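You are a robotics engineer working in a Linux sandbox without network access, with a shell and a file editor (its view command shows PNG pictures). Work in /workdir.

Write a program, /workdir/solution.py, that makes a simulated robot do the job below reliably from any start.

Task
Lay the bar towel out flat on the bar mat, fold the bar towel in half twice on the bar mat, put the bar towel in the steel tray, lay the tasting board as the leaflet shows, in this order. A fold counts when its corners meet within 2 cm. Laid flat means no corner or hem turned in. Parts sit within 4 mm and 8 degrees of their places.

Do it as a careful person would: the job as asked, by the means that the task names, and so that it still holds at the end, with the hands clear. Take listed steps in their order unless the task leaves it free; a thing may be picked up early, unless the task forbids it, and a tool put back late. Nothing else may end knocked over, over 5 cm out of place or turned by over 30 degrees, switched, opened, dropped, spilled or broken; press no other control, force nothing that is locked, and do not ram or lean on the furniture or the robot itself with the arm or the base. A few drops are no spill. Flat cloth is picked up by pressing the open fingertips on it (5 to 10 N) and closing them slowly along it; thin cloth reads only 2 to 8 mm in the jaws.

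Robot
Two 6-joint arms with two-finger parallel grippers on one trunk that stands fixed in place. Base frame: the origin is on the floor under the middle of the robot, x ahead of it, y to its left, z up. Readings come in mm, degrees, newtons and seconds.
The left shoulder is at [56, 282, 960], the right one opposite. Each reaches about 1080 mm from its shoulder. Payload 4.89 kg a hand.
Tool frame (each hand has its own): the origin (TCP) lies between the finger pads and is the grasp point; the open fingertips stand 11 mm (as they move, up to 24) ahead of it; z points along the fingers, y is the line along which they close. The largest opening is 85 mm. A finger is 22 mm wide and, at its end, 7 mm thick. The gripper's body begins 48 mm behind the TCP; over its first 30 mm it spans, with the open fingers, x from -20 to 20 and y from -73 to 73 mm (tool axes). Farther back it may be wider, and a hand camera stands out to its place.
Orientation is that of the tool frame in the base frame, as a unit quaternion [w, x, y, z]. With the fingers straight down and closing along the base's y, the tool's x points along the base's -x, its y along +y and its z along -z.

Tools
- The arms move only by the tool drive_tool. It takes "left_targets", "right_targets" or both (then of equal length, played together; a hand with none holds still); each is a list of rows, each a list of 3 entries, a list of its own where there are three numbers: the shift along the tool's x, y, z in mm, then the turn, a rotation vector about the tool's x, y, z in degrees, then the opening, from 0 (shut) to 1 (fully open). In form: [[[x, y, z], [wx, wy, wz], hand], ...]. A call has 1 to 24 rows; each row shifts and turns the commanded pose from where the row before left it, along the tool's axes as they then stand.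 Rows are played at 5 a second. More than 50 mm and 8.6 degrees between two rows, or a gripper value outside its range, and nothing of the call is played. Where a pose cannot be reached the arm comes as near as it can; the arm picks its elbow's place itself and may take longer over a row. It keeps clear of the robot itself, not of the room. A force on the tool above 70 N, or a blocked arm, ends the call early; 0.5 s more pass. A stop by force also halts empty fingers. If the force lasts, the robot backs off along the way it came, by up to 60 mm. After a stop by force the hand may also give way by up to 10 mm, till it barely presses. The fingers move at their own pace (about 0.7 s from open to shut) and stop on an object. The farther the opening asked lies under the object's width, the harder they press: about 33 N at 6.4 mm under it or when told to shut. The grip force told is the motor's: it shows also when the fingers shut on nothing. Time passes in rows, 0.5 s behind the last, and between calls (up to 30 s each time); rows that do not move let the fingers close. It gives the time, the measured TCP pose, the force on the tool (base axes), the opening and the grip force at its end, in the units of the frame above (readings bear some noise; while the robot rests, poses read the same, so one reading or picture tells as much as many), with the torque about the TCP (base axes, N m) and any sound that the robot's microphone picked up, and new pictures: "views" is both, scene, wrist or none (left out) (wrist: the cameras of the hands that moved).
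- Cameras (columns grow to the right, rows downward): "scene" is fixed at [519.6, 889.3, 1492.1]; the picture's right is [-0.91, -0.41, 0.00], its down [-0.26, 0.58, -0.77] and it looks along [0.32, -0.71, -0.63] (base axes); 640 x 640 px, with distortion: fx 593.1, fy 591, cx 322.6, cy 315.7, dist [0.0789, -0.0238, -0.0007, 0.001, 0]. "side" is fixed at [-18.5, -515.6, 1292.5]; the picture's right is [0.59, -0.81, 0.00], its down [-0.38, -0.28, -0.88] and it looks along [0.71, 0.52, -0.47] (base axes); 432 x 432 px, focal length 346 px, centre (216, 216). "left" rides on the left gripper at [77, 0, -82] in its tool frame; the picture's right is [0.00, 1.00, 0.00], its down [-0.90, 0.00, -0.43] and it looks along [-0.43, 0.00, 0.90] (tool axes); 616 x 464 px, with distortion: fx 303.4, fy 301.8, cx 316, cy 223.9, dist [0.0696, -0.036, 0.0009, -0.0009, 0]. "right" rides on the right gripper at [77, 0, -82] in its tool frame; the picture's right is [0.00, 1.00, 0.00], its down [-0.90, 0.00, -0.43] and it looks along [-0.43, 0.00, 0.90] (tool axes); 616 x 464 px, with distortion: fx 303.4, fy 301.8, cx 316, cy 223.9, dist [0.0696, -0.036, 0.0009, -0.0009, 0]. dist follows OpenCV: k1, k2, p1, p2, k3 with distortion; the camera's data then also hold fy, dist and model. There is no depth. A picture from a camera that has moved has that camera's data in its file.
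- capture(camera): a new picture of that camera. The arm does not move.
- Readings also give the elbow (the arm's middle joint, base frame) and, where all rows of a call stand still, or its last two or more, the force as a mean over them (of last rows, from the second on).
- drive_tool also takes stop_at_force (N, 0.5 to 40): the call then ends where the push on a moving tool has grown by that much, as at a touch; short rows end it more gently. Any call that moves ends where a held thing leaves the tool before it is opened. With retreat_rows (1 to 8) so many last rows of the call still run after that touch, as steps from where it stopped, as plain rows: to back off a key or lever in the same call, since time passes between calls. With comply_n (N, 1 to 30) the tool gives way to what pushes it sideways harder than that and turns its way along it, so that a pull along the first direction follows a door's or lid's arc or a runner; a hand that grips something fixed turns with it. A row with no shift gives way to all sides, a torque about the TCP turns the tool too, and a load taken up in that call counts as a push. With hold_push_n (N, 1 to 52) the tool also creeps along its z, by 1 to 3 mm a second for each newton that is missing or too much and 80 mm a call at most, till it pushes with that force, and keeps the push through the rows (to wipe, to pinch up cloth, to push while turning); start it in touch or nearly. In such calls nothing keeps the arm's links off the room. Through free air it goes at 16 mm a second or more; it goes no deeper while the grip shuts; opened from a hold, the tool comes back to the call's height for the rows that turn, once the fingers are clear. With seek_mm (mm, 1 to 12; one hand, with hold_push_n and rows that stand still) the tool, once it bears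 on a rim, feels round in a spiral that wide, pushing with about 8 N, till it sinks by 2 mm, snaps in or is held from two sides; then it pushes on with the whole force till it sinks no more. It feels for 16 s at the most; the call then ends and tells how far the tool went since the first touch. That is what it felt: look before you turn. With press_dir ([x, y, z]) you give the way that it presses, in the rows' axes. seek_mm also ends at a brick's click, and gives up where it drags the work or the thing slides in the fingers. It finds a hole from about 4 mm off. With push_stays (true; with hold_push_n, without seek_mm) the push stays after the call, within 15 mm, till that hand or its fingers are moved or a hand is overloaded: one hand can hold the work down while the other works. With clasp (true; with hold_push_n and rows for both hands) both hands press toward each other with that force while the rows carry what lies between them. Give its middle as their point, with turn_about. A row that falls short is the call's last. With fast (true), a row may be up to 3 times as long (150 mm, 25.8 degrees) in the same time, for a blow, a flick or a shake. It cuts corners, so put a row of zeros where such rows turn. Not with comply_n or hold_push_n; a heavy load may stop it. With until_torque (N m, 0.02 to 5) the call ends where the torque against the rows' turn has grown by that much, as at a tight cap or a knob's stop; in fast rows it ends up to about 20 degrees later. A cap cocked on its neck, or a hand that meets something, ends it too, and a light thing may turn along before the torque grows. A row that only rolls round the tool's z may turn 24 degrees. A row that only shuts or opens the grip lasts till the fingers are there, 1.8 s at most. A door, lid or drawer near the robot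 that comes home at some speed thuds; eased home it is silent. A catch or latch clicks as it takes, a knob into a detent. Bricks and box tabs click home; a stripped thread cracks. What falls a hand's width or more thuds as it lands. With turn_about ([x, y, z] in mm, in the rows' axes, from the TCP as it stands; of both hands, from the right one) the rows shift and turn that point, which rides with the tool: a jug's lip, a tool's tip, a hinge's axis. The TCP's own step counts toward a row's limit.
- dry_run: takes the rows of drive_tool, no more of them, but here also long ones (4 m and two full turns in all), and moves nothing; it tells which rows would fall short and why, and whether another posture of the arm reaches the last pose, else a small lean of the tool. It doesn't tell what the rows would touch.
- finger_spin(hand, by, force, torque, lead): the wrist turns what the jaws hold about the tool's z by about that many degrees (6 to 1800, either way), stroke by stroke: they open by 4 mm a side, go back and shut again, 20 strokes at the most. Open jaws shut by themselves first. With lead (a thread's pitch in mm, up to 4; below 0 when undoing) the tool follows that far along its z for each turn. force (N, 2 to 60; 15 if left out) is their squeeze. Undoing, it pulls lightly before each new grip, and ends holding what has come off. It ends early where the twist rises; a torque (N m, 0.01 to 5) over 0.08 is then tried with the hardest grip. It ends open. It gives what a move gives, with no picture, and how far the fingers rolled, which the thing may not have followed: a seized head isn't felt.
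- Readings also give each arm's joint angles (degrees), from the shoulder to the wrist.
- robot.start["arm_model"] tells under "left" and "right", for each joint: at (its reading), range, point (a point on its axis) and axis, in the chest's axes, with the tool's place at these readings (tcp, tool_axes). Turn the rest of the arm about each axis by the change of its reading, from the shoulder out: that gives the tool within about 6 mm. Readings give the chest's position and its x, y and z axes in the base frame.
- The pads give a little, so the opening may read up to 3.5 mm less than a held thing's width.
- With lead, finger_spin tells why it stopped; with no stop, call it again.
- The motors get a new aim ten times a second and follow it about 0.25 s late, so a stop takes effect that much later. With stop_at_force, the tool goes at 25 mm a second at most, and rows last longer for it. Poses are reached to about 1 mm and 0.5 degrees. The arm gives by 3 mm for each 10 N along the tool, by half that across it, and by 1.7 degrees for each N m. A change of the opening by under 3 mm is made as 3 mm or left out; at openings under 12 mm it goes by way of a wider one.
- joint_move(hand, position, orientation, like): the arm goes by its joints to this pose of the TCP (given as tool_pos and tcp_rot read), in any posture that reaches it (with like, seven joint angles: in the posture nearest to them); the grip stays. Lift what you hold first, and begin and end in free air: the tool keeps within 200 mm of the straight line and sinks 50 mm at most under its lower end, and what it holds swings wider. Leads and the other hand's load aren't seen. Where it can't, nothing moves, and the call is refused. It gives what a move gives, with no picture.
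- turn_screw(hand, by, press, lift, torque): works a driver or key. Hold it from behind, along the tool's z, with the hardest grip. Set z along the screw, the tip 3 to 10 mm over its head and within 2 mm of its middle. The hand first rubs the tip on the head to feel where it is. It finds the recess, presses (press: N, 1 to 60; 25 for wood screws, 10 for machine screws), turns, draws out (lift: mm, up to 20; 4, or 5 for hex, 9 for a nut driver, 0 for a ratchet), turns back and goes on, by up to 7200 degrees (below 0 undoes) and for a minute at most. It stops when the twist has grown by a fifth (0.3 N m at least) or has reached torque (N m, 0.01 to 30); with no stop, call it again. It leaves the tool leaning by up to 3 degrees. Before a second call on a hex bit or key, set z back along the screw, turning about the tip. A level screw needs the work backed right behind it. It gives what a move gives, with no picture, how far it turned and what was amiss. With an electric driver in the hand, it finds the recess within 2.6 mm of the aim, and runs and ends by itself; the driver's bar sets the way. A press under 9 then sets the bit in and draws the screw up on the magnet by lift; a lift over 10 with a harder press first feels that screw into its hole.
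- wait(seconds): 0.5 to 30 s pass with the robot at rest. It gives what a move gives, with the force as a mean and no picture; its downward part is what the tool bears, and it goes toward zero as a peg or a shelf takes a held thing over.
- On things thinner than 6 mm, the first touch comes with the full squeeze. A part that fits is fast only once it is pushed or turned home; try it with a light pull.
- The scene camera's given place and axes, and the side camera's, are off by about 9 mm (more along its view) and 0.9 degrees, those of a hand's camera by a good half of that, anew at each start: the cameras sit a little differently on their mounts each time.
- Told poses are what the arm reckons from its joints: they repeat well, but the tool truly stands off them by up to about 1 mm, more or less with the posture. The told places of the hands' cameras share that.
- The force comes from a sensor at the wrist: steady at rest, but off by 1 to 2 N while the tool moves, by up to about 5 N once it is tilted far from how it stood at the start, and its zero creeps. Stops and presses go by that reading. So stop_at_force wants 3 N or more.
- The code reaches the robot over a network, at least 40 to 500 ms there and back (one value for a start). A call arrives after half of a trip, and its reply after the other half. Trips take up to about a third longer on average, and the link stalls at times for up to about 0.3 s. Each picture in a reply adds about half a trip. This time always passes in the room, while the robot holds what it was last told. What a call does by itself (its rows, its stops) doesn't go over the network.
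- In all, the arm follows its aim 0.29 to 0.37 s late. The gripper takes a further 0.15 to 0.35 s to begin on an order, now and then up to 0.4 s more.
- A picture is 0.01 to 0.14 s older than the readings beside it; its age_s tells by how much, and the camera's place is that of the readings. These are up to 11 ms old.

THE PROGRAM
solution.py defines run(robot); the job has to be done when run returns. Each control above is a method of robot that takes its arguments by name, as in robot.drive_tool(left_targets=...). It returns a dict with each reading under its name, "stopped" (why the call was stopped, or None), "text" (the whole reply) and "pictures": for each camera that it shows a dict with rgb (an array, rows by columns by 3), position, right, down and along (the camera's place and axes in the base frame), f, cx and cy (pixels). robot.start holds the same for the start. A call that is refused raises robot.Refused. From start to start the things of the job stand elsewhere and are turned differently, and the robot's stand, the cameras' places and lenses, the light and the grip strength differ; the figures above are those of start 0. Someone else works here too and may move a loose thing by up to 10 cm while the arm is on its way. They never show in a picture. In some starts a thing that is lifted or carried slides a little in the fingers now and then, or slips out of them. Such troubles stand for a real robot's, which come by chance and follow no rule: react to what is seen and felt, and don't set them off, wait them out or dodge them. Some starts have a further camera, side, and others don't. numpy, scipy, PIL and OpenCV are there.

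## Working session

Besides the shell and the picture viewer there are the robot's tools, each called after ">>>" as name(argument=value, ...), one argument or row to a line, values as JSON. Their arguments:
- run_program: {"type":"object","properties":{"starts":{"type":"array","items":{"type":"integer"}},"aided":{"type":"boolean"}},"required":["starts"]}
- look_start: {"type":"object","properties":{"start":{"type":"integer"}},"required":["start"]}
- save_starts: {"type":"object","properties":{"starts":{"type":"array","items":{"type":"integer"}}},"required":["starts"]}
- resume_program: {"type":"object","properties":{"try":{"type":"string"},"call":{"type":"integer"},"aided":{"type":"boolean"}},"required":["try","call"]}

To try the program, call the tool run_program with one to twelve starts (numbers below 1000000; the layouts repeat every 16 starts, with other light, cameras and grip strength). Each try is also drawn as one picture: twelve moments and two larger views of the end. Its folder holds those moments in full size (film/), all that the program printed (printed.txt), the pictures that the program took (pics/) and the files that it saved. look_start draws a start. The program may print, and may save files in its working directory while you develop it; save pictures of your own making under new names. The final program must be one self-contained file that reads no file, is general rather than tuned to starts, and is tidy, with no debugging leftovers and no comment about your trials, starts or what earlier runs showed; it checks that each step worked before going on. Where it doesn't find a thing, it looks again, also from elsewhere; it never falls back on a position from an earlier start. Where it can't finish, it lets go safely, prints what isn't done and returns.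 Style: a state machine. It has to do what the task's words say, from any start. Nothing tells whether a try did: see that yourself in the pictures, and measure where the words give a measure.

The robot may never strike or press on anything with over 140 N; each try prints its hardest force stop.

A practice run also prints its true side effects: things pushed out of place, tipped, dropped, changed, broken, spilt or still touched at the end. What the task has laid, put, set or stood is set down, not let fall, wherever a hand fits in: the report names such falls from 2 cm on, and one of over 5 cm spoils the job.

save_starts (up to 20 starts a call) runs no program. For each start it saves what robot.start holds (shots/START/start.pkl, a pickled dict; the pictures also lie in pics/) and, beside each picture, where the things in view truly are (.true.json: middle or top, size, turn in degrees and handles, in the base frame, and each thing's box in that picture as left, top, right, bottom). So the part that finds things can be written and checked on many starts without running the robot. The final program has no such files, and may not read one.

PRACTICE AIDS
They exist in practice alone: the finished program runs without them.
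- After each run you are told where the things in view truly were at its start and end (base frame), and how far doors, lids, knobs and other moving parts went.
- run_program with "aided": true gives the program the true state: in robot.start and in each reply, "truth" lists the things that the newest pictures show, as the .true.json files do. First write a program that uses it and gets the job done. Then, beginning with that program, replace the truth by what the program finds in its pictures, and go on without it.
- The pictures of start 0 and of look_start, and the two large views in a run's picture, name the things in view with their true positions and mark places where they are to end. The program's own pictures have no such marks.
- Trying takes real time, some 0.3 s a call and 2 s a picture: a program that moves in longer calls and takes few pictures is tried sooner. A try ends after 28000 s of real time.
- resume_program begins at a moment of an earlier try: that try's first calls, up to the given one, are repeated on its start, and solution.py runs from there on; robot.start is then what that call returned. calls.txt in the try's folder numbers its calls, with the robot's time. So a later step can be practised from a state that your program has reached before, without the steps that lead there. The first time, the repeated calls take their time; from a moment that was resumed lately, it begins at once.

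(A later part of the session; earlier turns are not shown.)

```bash
cd /workdir; ls; wc -l src/*.py; cat solution.py; cat dev/full.py
```

```text
dev
old
pics
runs
shots
solution.py
src
start0
view
  116 src/a_geometry.py
  199 src/b_camera.py
  166 src/c_arms.py
   98 src/d_towel_sight.py
   57 src/e_survey.py
  149 src/f_towel_work.py
  205 src/g_flatten.py
  181 src/h_fold.py
  185 src/i_things.py
  369 src/j_board.py
   99 src/k_job.py
    3 src/z_dev.py
 1827 total
import sys
sys.path.insert(0,'/workdir/dev')
from full import *
def run(robot):
    if START%2: PAR.update(gap1=35,pleat=16)
    def setup(job,spy,rnd):
        w=job.cloth; find=w.find_tray; arms=job.arms
        def close(tag,box):
            c=box.world(box.size/2-20); out=[]
            for d,lean in (((-75,0),12),((-110,-40),30)):
                tip=vec(c+d,w.mat.z+75); ax=arms.leaning('right',tip,least=lean)
                if ax is not None: out+=arms.look({'right':(tip,ax)})
            arms.move({'right':To(by=(0,0,120))})
            pickle.dump((out,box,spy.truth['bar towel'],w.mat),open(f'close_{tag}_{spy.n}.pkl','wb'))
        def find2():
            w.park('left'); close('mat',job.towel); return find()
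        w.find_tray=find2
        sc=w.see_closely
        def sc2(hand,middle,up=0):
            t=sc(hand,middle,up)
            if job.state is State.STOW and t.found: close('tray',facing(fit_box(t.outline)[0],0))
            return t
        w.see_closely=sc2
    full(robot,cap=1200,board=False,setup=setup)
from harness import *
def pairs(spy):
    c=np.array(spy.truth['bar towel']['own_corners'])
    return min((round(max(length((c[0]-c[k])[:2]),length(np.subtract(*[c[j] for j in (1,2,3) if j!=k])[:2]))) for k in (1,2,3)))
def full(robot,cap=3000,board=True,drops=False,setup=None):
    spy=begin(robot); job=Job(spy); rnd=random.Random(START); cur=[None]; puts=[0]
    def tr(n):
        o=spy.truth.get(n); return o and (o['centre'],o['yaw'],o['tilt'])
    def sn(t):
        if isinstance(t,str):
            if t not in ('hover','lying'): spy.capture(camera='left')
            log('  ',t,tr(cur[0]),'tip',job.arms.tip('left').round(1).tolist()); return
        if t is None: log('   at',spy.n,spy.towel()); return
        tray=t.plan.rgb.shape[0]<600
        snap(spy,t,job.state.name if job.state is not State.FLATTEN else '',crop=(725,-375) if tray else (780,-10))
        if job.state is State.FIRST_FOLD: log('SPREAD',pairs(spy))
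        elif job.state is not State.FLATTEN: log('SPREAD',spread(spy),spread3(spy))
        if time.time()-T0>cap and job.state is State.FLATTEN: raise Trouble('time')
    main.snapshot=sn
    def hook():
        pickle.dump((job.cloth.mat,job.arms.mounts,job.arms.balance),open('cal.pkl','wb')); log('edge',job.cloth.table_edge)
        w=job.laying; sight=w.sight; put=w.put; arms=job.arms
        dr={rnd.randrange(1,5),rnd.randrange(6,10)} if drops else set()
        def sight2(part,others):
            cur[0]=f'{part.colour} {part.kind.name}'; v=sight(part,others); log('   true',cur[0],tr(cur[0])); return v
        def put2(part,grip,wary):
            puts[0]+=1
            if time.time()-T0>cap+1500: raise Trouble('time')
            if puts[0] not in dr: return put(part,grip,wary)
            f=rnd.uniform(0,1); tip=arms.tip('left')+(0,0,90); goal=grip.at(vec(w.seat(part.kind,part.colour)[:2],w.table+CLEAR,part.kind.yaw))
            w.move(To(tip),To(tip+f*(goal.tip-tip),gap=60)); w.move(To(gap=85),To(rows=6),look=True); log('DROPPED',round(f,2),tr(cur[0])); w.release(65); return False
        w.sight=sight2; w.put=put2
        if setup: setup(job,spy,rnd)
    try:
        job.step(); hook()
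        while job.state is not State.DONE:
            log('STATE',job.state.name,f't{spy.t:.0f} #{spy.n} real{time.time()-T0:.0f}')
            if job.state is State.LEAFLET and not board: break
            job.step()
    except Trouble as e: log('TROUBLE',e)
    except Exception: log(traceback.format_exc())
    job.clear_hands()
    for n in spy.truth:
        if board and ('glass' in n or 'block' in n or 'board' in n or 'tray' in n): log('FINAL',n,tr(n) if 'centre' in spy.truth[n] else spy.truth[n])
    log('END',spy.t,round(time.time()-T0))
```

```bash
cd /workdir; cat src/h_fold.py
```

```text
# ---------------------------------------------------------------- folding the towel

HALVED, QUARTERED = vec(TOWEL_SIZE[1], TOWEL_SIZE[0] / 2), TOWEL_SIZE[::-1] / 2
OVERHANG = 13.0         # so much of the doubled towel is laid over the table's edge, to be taken by its faces


def facing(box, angle):
    """The same box, with the side that is nearest to a heading as its first."""
    quarters = round(wrap(angle - box.angle) / 90)
    return Box(box.middle, wrap(box.angle + 90 * quarters), box.size[::-1] if quarters % 2 else box.size, box.z)


def neatly_folded(towel, size, angle):
    """The towel's rectangle, if it has about this size and no layer stands out beyond it; or None."""
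    if not towel.found:
        return None
    box, share = fit_box(towel.outline)
    box = facing(box, angle)
    extent = np.ptp(box.local(towel.outline), axis=0)
    gaps = [np.linalg.norm(towel.outline - corner, axis=1).min() for corner in box.corners()]
    note('NEAT?', box.middle, round(box.angle, 1), box.size, round(share * 100), extent, np.round(gaps))
    snapshot(towel)
    return box if share > 0.75 and (box.size > size - 14).all() and (extent < size + 16).all() else None


class Folding(Flattening):
    table_edge = None       # how far ahead of the mat's middle the table begins (below zero)

    def feel_table_edge(self):
        arms, mat = self.arms, self.mat
        for back in (70, 140):
            start = over_mat(mat, -mat.size[0] / 2 - back, 60, 0)
            arms.move({"left": [To(start + (0, 0, 90), hand_axes(mat.angle), 0), To(start + (0, 0, 10))],
                       "right": To(over_mat(mat, -200, -330, 300), hand_axes(mat.angle))})
            free = arms.move({"left": To(start - (0, 0, 16), step=5)}, stop_at_force=5)
            if free and not arms.move({"left": To(by=vec(mat.axes[0] * (back - 5), 0), step=4)}, stop_at_force=5):
                self.table_edge = mat.local(arms.tip("left"))[0] + FINGER_WIDTH / 2
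                arms.move({"left": [To(by=vec(-mat.axes[0] * 15, 0)), To(by=(0, 0, 120))]})
                return
            self.rise(["left"])
        raise Trouble("the table's edge was not felt")

    def fold_first(self, box):
        """Lift the towel along its middle line, so that both halves hang, and lay it down doubled."""
        mat, edge = self.mat, self.table_edge
        box = facing(box, wrap(box.angle + (0 if box.size[0] > box.size[1] else 90) - 45, 180) + 45)
        stance = self.eased(Stance(box.middle, box.angle, box.size[1] - PAR['in1'], flip=(0, 180)), 170)
        if not stance or not self.pinch(stance, PAR['gap1']):
            self.let_go()
            return False
        hang = box.size[0] / 2 - PAR['pleat']
        end = Stance(mat.world((edge - PAR['oh'] + box.size[1] / 2, -80)), mat.angle + 90, stance.span,
                     tilt=30, flip=stance.flip)
        lifted, start = stance.but(up=hang + 20), end.but(hang + 85, up=hang + 20, tilt=0)
        laid = self.carry(self.at(lifted, step=20), *(self.near(lifted.blend(start, k / 3), step=30) for k in (1, 2, 3)),
                          To(rows=3), self.near(end.but(hang + 70, up=hang - 5, tilt=5), step=12),
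                          self.near(end.but(hang + 15, up=hang - 22, tilt=15), step=15),
                          self.near(end.but(hang / 2, up=hang / 2), step=15), self.near(end.but(up=14), step=15))
        self.let_go() if laid else self.put_down()
        return laid

    def lower_tip(self, stance, gap, **pace):
        """Waypoints that put the pads' ends of the lower, open fingers where the stance has the shut fingertips."""
        shift = toward(stance.tilt) * gap / 2 + toward(stance.tilt - 90) * tip_retreat(gap)
        return self.at(stance.but(shift[0], up=stance.up + shift[1]), gap=gap, **pace)

    def shut_from_above(self, held, hands=HANDS):
        """Shut the grips while their lower fingers stay where they are. True if all hold."""
        self.both(self.lower_tip(held, 40, rows=3), self.lower_tip(held, 14, rows=3), To(), self.lower_tip(held, 7),
                  hands=hands)
        return self.clamp(hands, lift=0)

    def take_faces(self, box):
        """Take all layers by their faces at the end that overhangs the table; gives the stance, or None."""
        near = box.world((-box.size[0] / 2, 0))
        held = Stance(near, box.angle, box.size[1] - PAR['inf'], PAR['upf'], (7, 7), PAR['tiltf'])
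        held = held.but(self.table_edge - self.mat.local(near)[0])
        note('depth', length(held.middle - near))
        self.flip = held.flip
        self.both(self.lower_tip(held.but(-50, up=115), 64))
        for room in (4, 9):
            below = held.but(-room - 2.5 * abs(wrap(box.angle - self.mat.angle)) / 2, up=-37)
            self.both(self.lower_tip(below.but(-35), 64), To(), self.lower_tip(below, 64, step=12), To())
            if self.both(self.lower_tip(below.but(up=-21), 64, step=5), self.lower_tip(below.but(-3, up=held.up), 64, step=5),
                         stop_at_force=12):
                self.both(self.lower_tip(held, 64, step=4), To())
                snapshot(None)
                if self.shut_from_above(held):
                    snapshot(None)
                    return held
                break
        self.both(To(gap=50, by=(0, 0, 20 * (self.arms.gap["left"] < 50)), rows=3), To(rows=2),
                  To(by=vec(-45 * self.mat.axes[0], 0), step=15), To(by=(0, 0, 170)))
        return None

    def fold_second(self, box):
        """Take both layers by their faces at the overhanging end, lay them on the far end and brush them down."""
        box = Box(box.world((box.size[0] / 2 - TOWEL_SIZE[1] / 2, 0)), box.angle, vec(TOWEL_SIZE[1], box.size[1]))
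        held = self.take_faces(box)
        if not held:
            return False
        reach = -box.local(held.middle)[0]
        middle = held.but(reach, span=held.span - 2)
        arc = [middle.but(-reach * math.cos(a) + PAR['over'] * a / math.pi, up=8 + PAR['upl'] * a / math.pi + 0.85 * reach * math.sin(a),
                          tilt=np.interp(a, (0, math.pi / 2, math.pi), (held.tilt, 10, -PAR['phi'])))
               for a in np.radians(np.arange(22.5, 181, 22.5))]
        laid = self.carry(*(self.near(stance, step=15) for stance in arc), To())
        note('laid', self.arms.tip('left'))
        snapshot(None)
        end = arc[-1].but(tilt=0)
        self.both(To(gap=20, rows=2), To(rows=2), self.near(end.but(PAR['b1'], up=PAR['brush'] + 2), gap=70, rows=5), To(rows=2),
                  self.near(end.but(PAR['b2'], up=PAR['brush']), step=10), To(by=(0, 0, 70)))
        return laid

    def scoop(self, fold, push):
        """Work the right hand's lower finger under the middle of the fold, nip it and raise it. True if it holds."""
        ready = fold.but(-14, up=7.5, span=PAR['sspan'], splay=(0, 14))
        self.one("right", self.lower_tip(ready.but(-10, up=60), 80), self.lower_tip(ready.but(up=13), 80, step=15), To())
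        self.one("right", To(rows=5), To(by=vec(toward(fold.angle) * push, 0), step=4), hold_push_n=2,
                 press_dir=(-self.arms.axes("right")[2]).tolist())
        held = ready.but(push + 14, up=22)
        self.one("right", self.lower_tip(held.but(-8, up=15), 80, step=4), self.lower_tip(held, 80, step=4))
        return self.shut_from_above(held, ["right"]) and self.one("right", To(by=vec(toward(fold.angle) * PAR['fwd'], PAR['lift']), step=8))

    def take_under(self, hand, held, slide):
        """Slide a lower finger under the raised fold, then outward along it, and shut that grip. True if it holds."""
        beside = held.but(span=held.span - 2 * slide)
        ready = beside.but(-PAR['deep'] - 25)
        ok = self.one(hand, self.lower_tip(ready.but(-20, up=70), 80), self.lower_tip(ready, 80, step=20), To(),
                      self.lower_tip(beside.but(PAR['past']), 80, step=10), self.lower_tip(held.but(PAR['past']), 80, step=10),
                      self.lower_tip(held.but(up=held.up + PAR['up2']), 80, step=6), To())
        snapshot(None)
        return ok and self.shut_from_above(held.but(up=held.up + PAR['up2']), [hand])

    def take_fold(self, box, tries):
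        """Take all layers by their faces at the closed near end; gives the stance, or None."""
        fold = Stance(box.world((-box.size[0] / 2, 0)), box.angle, box.size[1] - PAR['ins'], splay=(7, 7), tilt=58)
        held = fold.but(PAR['deep'], up=9)
        self.flip = held.flip
        self.one("left", self.at(held.but(-110, up=120, span=held.span + 60)))
        if not (self.scoop(fold, PAR['push'] + 6 * (tries % 3)) and self.take_under("left", held, 0)):
            return None
        self.one("right", To(gap=30, by=(0, 0, 10), rows=3), To(rows=2), To(by=vec(-50 * toward(held.angle), 0), step=12))
        snapshot(None)
        self.both({"left": self.at(held.but(PAR['fwd2'], up=PAR['lift2']), step=10)["left"],
                   "right": self.at(held.but(-80, up=130, tilt=30, span=held.span + 30))["right"]})
        return held.but(up=held.up + PAR['up2']) if self.take_under("right", held, PAR['slide']) else None

    def find_tray(self):
        """The inside of the steel tray beside the mat."""
        mat = self.mat
        area = Box(mat.world((-40, -mat.size[1] / 2 - 160)), mat.angle, vec(300, 240), mat.z - MAT_THICKNESS)
        for spot in ((-30, 0), (40, -70), (-90, 50)):
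            matcher = Matcher(self.views_of("right", area.world(spot)), "steel")
            place, score = matcher.search(TRAY, area, 8, np.arange(-42, 43, 6))
            note('tray', place.round(1).tolist(), round(score * 100))
            if score > LIKELY:
                return Box(place[:2], place[3], TRAY_SIZE - 6, mat.z)
        raise Trouble("the steel tray was not found")

    def stow(self, box, tray, tries=0):
        """Take the folded towel by its closed end and draw it over the far rim into the tray."""
        held = self.take_fold(box, tries)
        snapshot(None)
        if not held:
            self.let_go()
            return False
        floor, hang = tray.z - self.mat.z, box.size[0] - PAR['deep']
        end = Stance(tray.world((box.size[0] / 2 - hang + 6, 0)), tray.angle, held.span - 1, floor + 9, (10, 5), PAR['tilt5'])
        rim = end.but(tray.size[0] / 2 - tray.local(end.middle)[0], splay=(22, 4), tilt=50)
        laid = self.carry(self.at(held.but(20, up=45, span=end.span), step=12), self.at(held.but(65, up=hang + 50, tilt=45, span=end.span), step=15),
                          self.near(rim.but(45, up=floor + hang + 50), step=30), To(rows=2),
                          self.near(rim.but(40, up=floor + hang + 20), step=15),
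                          self.near(rim.but(-5, up=floor + hang - 16), step=12),
                          self.near(end.but(28, up=floor + 28), step=15), self.near(end, step=10))
        snapshot(None)
        self.both(To(gap=26, rows=3), To(rows=3), To(by=vec(-tray.axes[0] * 25, 25), step=8))
        self.rise()
        return laid
```

View /workdir/view/m.png

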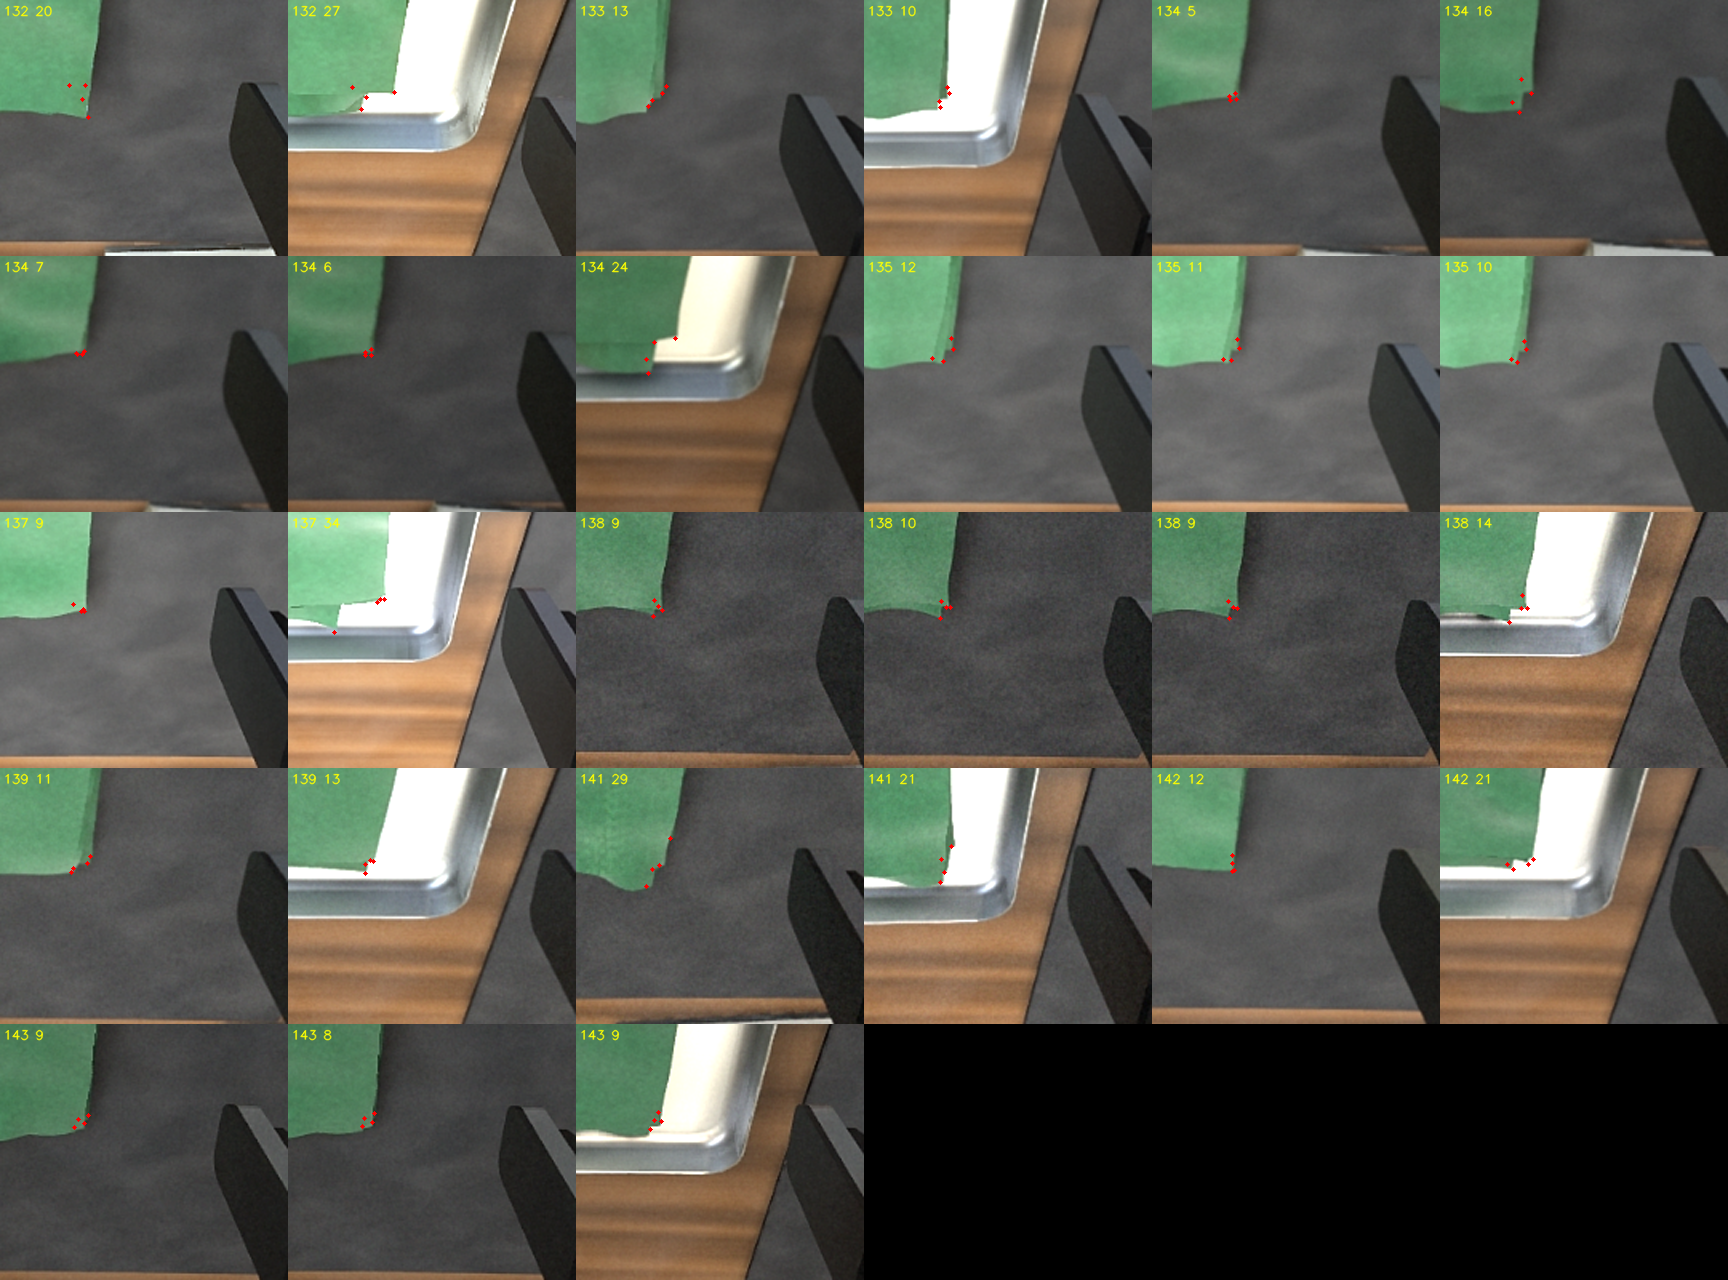

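```bash
cd /workdir; cat src/a_geometry.py src/c_arms.py src/f_towel_work.py
```

```text
"""Lay a bar towel flat, fold it twice, put it in the tray, then lay the tasting board.

Everything is found with the two hand cameras. Lengths are mm, angles degrees, forces N.
"""
import itertools
import math
from collections import Counter
from dataclasses import dataclass, replace
from enum import Enum
from functools import cached_property

import cv2
import numpy as np
from scipy.ndimage import gaussian_filter1d, map_coordinates
from scipy.optimize import least_squares
from scipy.spatial.transform import Rotation

HANDS = ("left", "right")
SIDE = {"left": 1, "right": -1}
OTHER = {"left": "right", "right": "left"}


class Trouble(Exception):
    """A step cannot be finished."""


# ---------------------------------------------------------------- geometry

def vec(*parts):
    return np.hstack(parts).astype(float)


def length(v):
    return float(np.linalg.norm(v))


def unit(v):
    return np.asarray(v, float) / max(length(v), 1e-9)


def heading(v):
    return math.degrees(math.atan2(v[1], v[0]))


def toward(angle):
    return vec(math.cos(math.radians(angle)), math.sin(math.radians(angle)))


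def left_of(v):
    return vec(-v[1], v[0])


def wrap(angle, period=360):
    return (angle + period / 2) % period - period / 2


def turn(axis, angle):
    return Rotation.from_rotvec(unit(axis) * math.radians(angle)).as_matrix()


def hand_axes(yaw=0.0, lean=0.0, way=None):
    """Tool axes for fingers that point down, leaning toward the heading `way`.

    At yaw 0 they close along the base's y and the camera looks ahead; it also leans that way by default.
    """
    ahead = toward(yaw if way is None else way)
    return turn((ahead[1], -ahead[0], 0), lean) @ turn((0, 0, 1), yaw) @ np.diag([-1.0, 1.0, -1.0])


@dataclass
class Box:
    """A level rectangle: its middle, the heading of its first side, both sides, its height."""
    middle: np.ndarray
    angle: float
    size: np.ndarray
    z: float = 0.0

    @property
    def axes(self):
        return np.array([toward(self.angle), toward(self.angle + 90)])

    def local(self, points):
        return (np.asarray(points)[..., :2] - self.middle) @ self.axes.T

    def world(self, points):
        return self.middle + np.asarray(points, float) @ self.axes

    def corners(self):
        return self.world(np.array([[1, 1], [-1, 1], [-1, -1], [1, -1]]) * self.size / 2)

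    def outside(self, points):
        """How far the points lie outside; below zero inside."""
        return (np.abs(self.local(points)) - self.size / 2).max(-1)


def fit_box(points, tolerance=3.0):
    """The rectangle that most of an outline follows, with the share of the outline that does."""
    centre = np.median(points, axis=0)
    best = (-1, None)
    for angle in np.arange(-45, 45, 1.0):
        box = Box(centre, angle, np.zeros(2))
        local = box.local(points)
        votes, limits = 0, []
        for axis, sign in itertools.product((0, 1), (1, -1)):
            counts = np.bincount(np.maximum(sign * local[:, axis], 0).astype(int), minlength=12)
            counts = gaussian_filter1d(np.r_[0, counts[1:]].astype(float), tolerance / 2, mode="constant")
            votes += counts.max()
            limits.append(sign * (counts.argmax() + 0.5))
        if votes > best[0]:
            high, low = vec(limits[0::2]), vec(limits[1::2])
            best = (votes, vec(box.world((high + low) / 2), angle, high - low))
    fit = least_squares(lambda q: Box(q[:2], q[2], q[3:]).outside(points), best[1],
                        loss="cauchy", f_scale=tolerance / 2)
    return Box(fit.x[:2], fit.x[2], fit.x[3:]), float(np.mean(np.abs(fit.fun) < tolerance))


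# ---------------------------------------------------------------- arms

TIP = 24.0              # the shut fingertips stand this far ahead of the TCP
WIDEST = 85.0
FINGER_WIDTH = 22.0
WRIST = 266.0           # the wrist lies this far behind the fingertips
UPPER_ARM, FOREARM, WRIST_OFFSET, WRIST_LINK = 425.0, 392.0, 134.0, 100.0
WRIST_BEND = 267.0      # the most that the wrist bends up from the forearm, with a margin
ROWS_A_CALL = 24


def tip_retreat(gap):
    """How far the fingertips draw back as the grip opens."""
    return 13 * (gap / WIDEST) ** 2


@dataclass
class To:
    """A waypoint for a hand's fingertips; what is left out stays as it is."""
    tip: np.ndarray = None
    axes: np.ndarray = None
    gap: float = None
    by: tuple = (0, 0, 0)
    rows: int = 1
    step: float = 45.0


class Arms:
    def __init__(self, robot):
        self.robot = robot
        self.reply = robot.start
        self.gap = {hand: min(robot.start[hand + "_opening"], WIDEST) for hand in HANDS}
        self.mounts = {hand: np.zeros(6) for hand in HANDS}
        self.balance = {hand: 1.0 for hand in HANDS}
        chest, chest_axes = vec(robot.start["chest position"]), np.array(robot.start["chest axes"])
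        self.shoulder = {}
        for hand in HANDS:
            joints = chest + np.array(robot.start["arm_model"][hand]["point"]) @ chest_axes
            self.shoulder[hand] = vec(joints[0, :2], joints[1, 2])

    def axes(self, hand):
        w, x, y, z = self.reply[hand + "_tcp_rot"]
        return Rotation.from_quat([x, y, z, w]).as_matrix()

    def tip(self, hand):
        return vec(self.reply[hand + "_tool_pos"]) + TIP * self.axes(hand)[:, 2]

    def opening(self, hand):
        return self.reply[hand + "_opening"]

    def force(self, hand):
        return vec(self.reply[hand + "_ft_force"])

    def holds(self, hand):
        return self.gap[hand] < self.opening(hand) - 0.6

    def wrist(self, hand, tip, axes):
        """The wrist's place, the axis of its bend, and the level line square to the arm that points inward."""
        place = vec(tip) - WRIST * axes[:, 2]
        span = (place - self.shoulder[hand])[:2]
        skew = math.degrees(math.asin(min(WRIST_OFFSET / length(span), 1)))
        inward = vec(toward(heading(span) + SIDE[hand] * (skew - 90)), 0)
        return place, SIDE[hand] * unit(np.cross(inward, axes[:, 2])), inward

    def roll(self, hand, tip, axes):
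        """How far the last joint is turned from the middle of its range."""
        bend = self.wrist(hand, tip, axes)[1] @ axes
        return -heading((-bend[0], bend[1]))

    def links(self, hand, tip, axes):
        """Balls (middles, radii) that cover the arm and its hand in this pose, or None if it is out of reach."""
        shoulder, up = self.shoulder[hand], vec(0, 0, 1)
        wrist, bend, inward = self.wrist(hand, tip, axes)
        knuckle = wrist - WRIST_LINK * bend
        end = knuckle - WRIST_OFFSET * inward
        distance = length(end - shoulder)
        if distance > UPPER_ARM + FOREARM - 8 or length((wrist - shoulder)[:2]) < 2 * WRIST_OFFSET:
            return None
        along = (distance ** 2 + UPPER_ARM ** 2 - FOREARM ** 2) / (2 * distance)
        line = (end - shoulder) / distance
        elbow = shoulder + along * line + math.sqrt(UPPER_ARM ** 2 - along ** 2) * unit(up - line * line[2])
        outward = SIDE[hand] * np.cross(up, inward)
        forearm = heading(((end - elbow)[2], (end - elbow) @ outward)) % 360
        if forearm + heading((bend @ outward, bend[2])) > WRIST_BEND:
            return None
        palm = vec(tip) - 85 * axes[:, 2]
        parts = [(shoulder + WRIST_OFFSET * inward, elbow + WRIST_OFFSET * inward, 65), (elbow, end, 50),
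                 (end, knuckle, 55), (knuckle, wrist, 55), (wrist - 25 * axes[:, 2], palm - 40 * axes[:, 2], 52),
                 (palm - 45 * axes[:, 1], palm + 45 * axes[:, 1], 28), (palm, vec(tip), 22),
                 (palm - 30 * axes[:, 2], palm - 30 * axes[:, 2] + 80 * axes[:, 0], 32)]
        return (np.vstack([np.linspace(a, b, 8) for a, b, _ in parts]), np.repeat([r for _, _, r in parts], 8))

    def reaches(self, hand, tip, axes):
        return self.links(hand, tip, axes) is not None

    def clearance(self, poses):
        """The room left between the two arms at {hand: (tip, axes)}; far below zero if one is out of reach."""
        left, right = (self.links(hand, *poses.get(hand, (self.tip(hand), self.axes(hand)))) for hand in HANDS)
        if left is None or right is None:
            return -1000.0
        return float((np.linalg.norm(left[0][:, None] - right[0], axis=2) - left[1][:, None] - right[1]).min())

    def leaning(self, hand, tip, yaw=0.0, least=0.0):
        """Axes at this yaw that lean just enough to reach the tip, with both fingertips level; or None."""
        outward = toward(yaw) @ (vec(tip) - self.shoulder[hand])[:2]
        for lean in np.arange(least, 36, 3.0):
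            axes = hand_axes(yaw, math.copysign(lean, outward))
            if self.reaches(hand, tip, axes):
                return axes
        return None

    def rows_for(self, paths):
        """The rows that take each hand through its waypoints, all hands in step, and the TCP's place after each."""
        state = {hand: (self.tip(hand), self.axes(hand), self.gap[hand]) for hand in paths}
        rows, places = {hand: [] for hand in paths}, {hand: [] for hand in paths}
        for waypoints in itertools.zip_longest(*paths.values(), fillvalue=To()):
            count, legs = 1, {}
            for hand, goal in zip(paths, waypoints):
                tip, axes, gap = state[hand]
                state[hand] = ((tip if goal.tip is None else vec(goal.tip)) + goal.by,
                               axes if goal.axes is None else goal.axes, gap if goal.gap is None else goal.gap)
                shift = state[hand][0] - tip - TIP * (state[hand][1] - axes)[:, 2]
                spin = Rotation.from_matrix(axes.T @ state[hand][1]).as_rotvec(degrees=True)
                roll = self.roll(hand, *state[hand][:2]) - self.roll(hand, tip, axes)
                if abs(roll) > 120 and length(spin) > 120 and roll * (axes @ spin)[2] < 0:
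                    spin *= 1 - 360 / length(spin)
                legs[hand] = (tip - TIP * axes[:, 2], axes, gap, shift, spin)
                count = max(count, goal.rows, math.ceil(length(shift) / goal.step), math.ceil(length(spin) / 8.4))
            for (hand, (place, axes, gap, shift, spin)), i in itertools.product(legs.items(), range(count)):
                now = axes @ Rotation.from_rotvec(spin * i / count, degrees=True).as_matrix()
                opening = (gap + (state[hand][2] - gap) * (i + 1) / count) / WIDEST
                rows[hand].append([(shift @ now / count).tolist(), (spin / count).tolist(),
                                   float(np.clip(opening, 0, 1))])
                places[hand].append(place + shift * (i + 1) / count)
        return rows, places

    def move(self, paths, look=False, **options):
        """Play {hand: waypoints}. True unless the move was stopped or fell short."""
        rows, places = self.rows_for({hand: [way] if isinstance(way, To) else way for hand, way in paths.items()})
        total = len(next(iter(rows.values())))
        for first in range(0, total, ROWS_A_CALL):
            last = min(first + ROWS_A_CALL, total)
            part = {hand + "_targets": rows[hand][first:last] for hand in rows}
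            self.reply = self.robot.drive_tool(views="wrist" if look and last == total else "none", **part, **options)
            for hand in rows:
                self.gap[hand] = rows[hand][last - 1][2] * WIDEST
            off = max(length(self.reply[hand + "_tool_pos"] - places[hand][last - 1]) for hand in rows)
            if self.reply["stopped"] or (off > 10 and "hold_push_n" not in options):
                return False
        return True

    def picture(self, hand):
        shown = self.reply.get("pictures") or {}
        return shown[hand] if hand in shown else self.robot.capture(camera=hand)["pictures"][hand]

    def view(self, hand):
        return View(self.picture(hand), self.mounts[hand], self.balance[hand])

    def look(self, poses):
        """Take empty hands to {hand: (tip, axes)}, open them and give their views."""
        for _ in range(3):
            if self.move({hand: [To(tip, axes, WIDEST), To()] for hand, (tip, axes) in poses.items()}, look=True):
                break
        return [self.view(hand) for hand in poses]


# ---------------------------------------------------------------- cloth in two hands

PAR = dict(brush=12, b1=20, b2=65, over=-7, phi=22, inset=24, gap1=27, in1=40, pleat=12, inf=40, upf=5, adv=0, ret=5, oh=24, upl=6, tiltf=72, ins=44, ts=(6, 9), fs=6,
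           tilt5=38, sspan=20, push=24, fwd=4, lift=14, deep=30, past=0, up2=0, slide=30, fwd2=12, lift2=48)
ROOM = 12.0             # the least room between the two arms


@dataclass
class Stance:
    """Both hands side by side, closing along the heading `angle`.

    `up` is the fingertips' height over the mat. The hands lean apart by `splay` and point ahead by `tilt`.
    Their cameras are on the outer sides, unless they are turned inward by a `flip` of 180.
    """
    middle: np.ndarray
    angle: float
    span: float
    up: float = 0.0
    splay: tuple = (4.0, 4.0)
    tilt: float = 0.0
    flip: tuple = (0, 0)

    def but(self, ahead=0.0, **changes):
        changed = replace(self, **changes)
        return replace(changed, middle=changed.middle + ahead * toward(changed.angle))

    def blend(self, other, share):
        return Stance(*(np.add(np.multiply(a, 1 - share), np.multiply(b, share))
                        for a, b in zip(vars(self).values(), vars(other).values())))


class Hands:
    """Both hands at work on cloth."""

    def __init__(self, arms, mat):
        self.arms, self.mat = arms, mat
        self.flip = (0, 0)

    def poses(self, stance):
        line = toward(stance.angle + 90)
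        return {hand: (vec(stance.middle + SIDE[hand] * line * stance.span / 2, self.mat.z + stance.up),
                       turn(vec(-line, 0), stance.tilt)
                       @ hand_axes(stance.angle + SIDE[hand] * (flip - 90), lean, stance.angle - SIDE[hand] * 90))
                for hand, lean, flip in zip(HANDS, stance.splay, stance.flip)}

    def fits(self, stance):
        poses = self.poses(stance)
        yaws = (stance.angle + SIDE[hand] * (flip - 90) for hand, flip in zip(HANDS, stance.flip))
        rolls = (yaw + wrap(self.arms.roll(hand, *poses[hand]) - yaw) for hand, yaw in zip(HANDS, yaws))
        return max(map(abs, rolls)) < 170 and self.arms.clearance(poses) > ROOM

    def eased(self, stance, rise=0):
        """The stance with the least further lean at which it fits, or None.

        With a `rise` it keeps its tilt and also fits that much higher.
        """
        changes = itertools.product((0, 6, 12, 18, 24, -10, -16, -22, -30), repeat=2)
        changes = itertools.product(changes, (0,) if rise else (0, 10, 20, 30, 40, 50, -10, -20))
        for splay, tilt in sorted(changes, key=lambda change: length(vec(change[0], 0.8 * change[1]))):
            tried = stance.but(splay=tuple(np.add(stance.splay, splay)), tilt=stance.tilt + tilt)
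            if self.fits(tried) and (not rise or self.fits(tried.but(up=tried.up + rise))):
                return tried
        return None

    def at(self, stance, **pace):
        return {hand: To(tip, axes, **pace) for hand, (tip, axes) in self.poses(stance).items()}

    def near(self, stance, **pace):
        return self.at(self.eased(stance) or stance, **pace)

    def both(self, *stations, hands=HANDS, **options):
        """Move both hands through stations, each one waypoint for both or one for each."""
        return self.arms.move({hand: [station if isinstance(station, To) else station[hand] for station in stations]
                               for hand in hands}, **options)

    def one(self, hand, *stations, **options):
        return self.both(*stations, hands=[hand], **options)

    def carry(self, *stations):
        """True if the hands arrive and both still hold cloth."""
        return self.both(*stations) and all(self.arms.holds(hand) for hand in HANDS)

    def rise(self, hands=HANDS):
        for _ in range(2):
            if self.arms.move({hand: [To(by=(0, 0, 20), rows=2), To(by=(0, 0, 80))] for hand in hands}):
                return

    def clamp(self, hands=HANDS, lift=2):
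        """Ease off the mat and shut the grips by stages, so that they follow the cloth as it gives. True if all hold."""
        arms = self.arms
        arms.move({hand: [To(by=(0, 0, lift)), To(gap=7), To(gap=3.5), To(gap=0), To(rows=2)] for hand in hands})
        for _ in range(3):
            weak = [hand for hand in hands if arms.reply[hand + "_grip_force"] < 18 or arms.opening(hand) > 7]
            note('grip', *[arms.reply[hand + "_grip_force"] for hand in hands])
            if not weak:
                break
            arms.move({hand: [To(by=(0, 0, lift), gap=3.5), To(rows=2), To(gap=0), To(rows=2)] for hand in weak})
        return all(arms.holds(hand) for hand in hands)

    def pinch(self, stance, gap):
        """Press the open fingertips on the cloth and pinch up a pleat in each hand. True if both have one."""
        self.flip = stance.flip
        if not self.both(self.at(stance.but(up=80), gap=gap), To(), self.at(stance.but(up=6), step=25)):
            return False
        self.both(To(rows=3), To(gap=14, rows=5), hold_push_n=6)
        return self.clamp()

    def let_go(self, hands=HANDS):
        arms = self.arms
        arms.move({hand: [To(gap=22, by=(0, 0, 2), rows=2), To(rows=3), To(by=-35 * arms.axes(hand)[:, 2], rows=4),
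                          To(by=(0, 0, 70))] for hand in hands})

    def put_down(self):
        """After a slip: lower whatever the hands still hold to the mat, and let go."""
        arms, mat = self.arms, self.mat
        holding = [hand for hand in HANDS if arms.holds(hand)]
        if len(holding) == 2:
            span = min(length(arms.tip("left") - arms.tip("right")), 300)
            self.both(self.near(Stance(mat.world((-50, 0)), mat.angle, span, 10, flip=self.flip), step=30))
        elif holding:
            hand, other = holding[0], OTHER[holding[0]]
            arms.move({other: [To(by=(0, 0, 60)), To(over_mat(mat, -160, SIDE[other] * 330, 330), hand_axes(mat.angle))]})
            up = max(arms.tip(hand)[2] - mat.z, 120)
            arms.move({hand: [To(over_mat(mat, -30, -SIDE[hand] * 40, up), hand_axes(mat.angle)),
                              To(over_mat(mat, -30, SIDE[hand] * 130, 10), step=30)]})
        self.let_go(holding or HANDS)

    def park(self, hand):
        self.arms.move({hand: To(over_mat(self.mat, -200, SIDE[hand] * 330, 330), hand_axes(self.mat.angle))})

    def see(self, up=1):
        """The towel on and around the mat, from both hands held high."""
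        views = self.arms.look({hand: (over_mat(self.mat, -80, SIDE[hand] * 140, 370), hand_axes(self.mat.angle))
                                for hand in HANDS})
        return Towel(views, self.mat.middle, (300, 520), self.mat.z + up)

    def views_of(self, hand, middle):
        """Views of a place from two sides with one hand, the other one out of the way."""
        arms, mat, views = self.arms, self.mat, []
        self.park(OTHER[hand])
        for aside in (60, -60):
            tip = vec(middle + (-130, aside), mat.z + 230)
            views += arms.look({hand: (tip, arms.leaning(hand, tip, least=12))})
        return views

    def see_closely(self, hand, middle, up=0):
        return Towel(self.views_of(hand, middle), middle, 260, self.mat.z + up)
```

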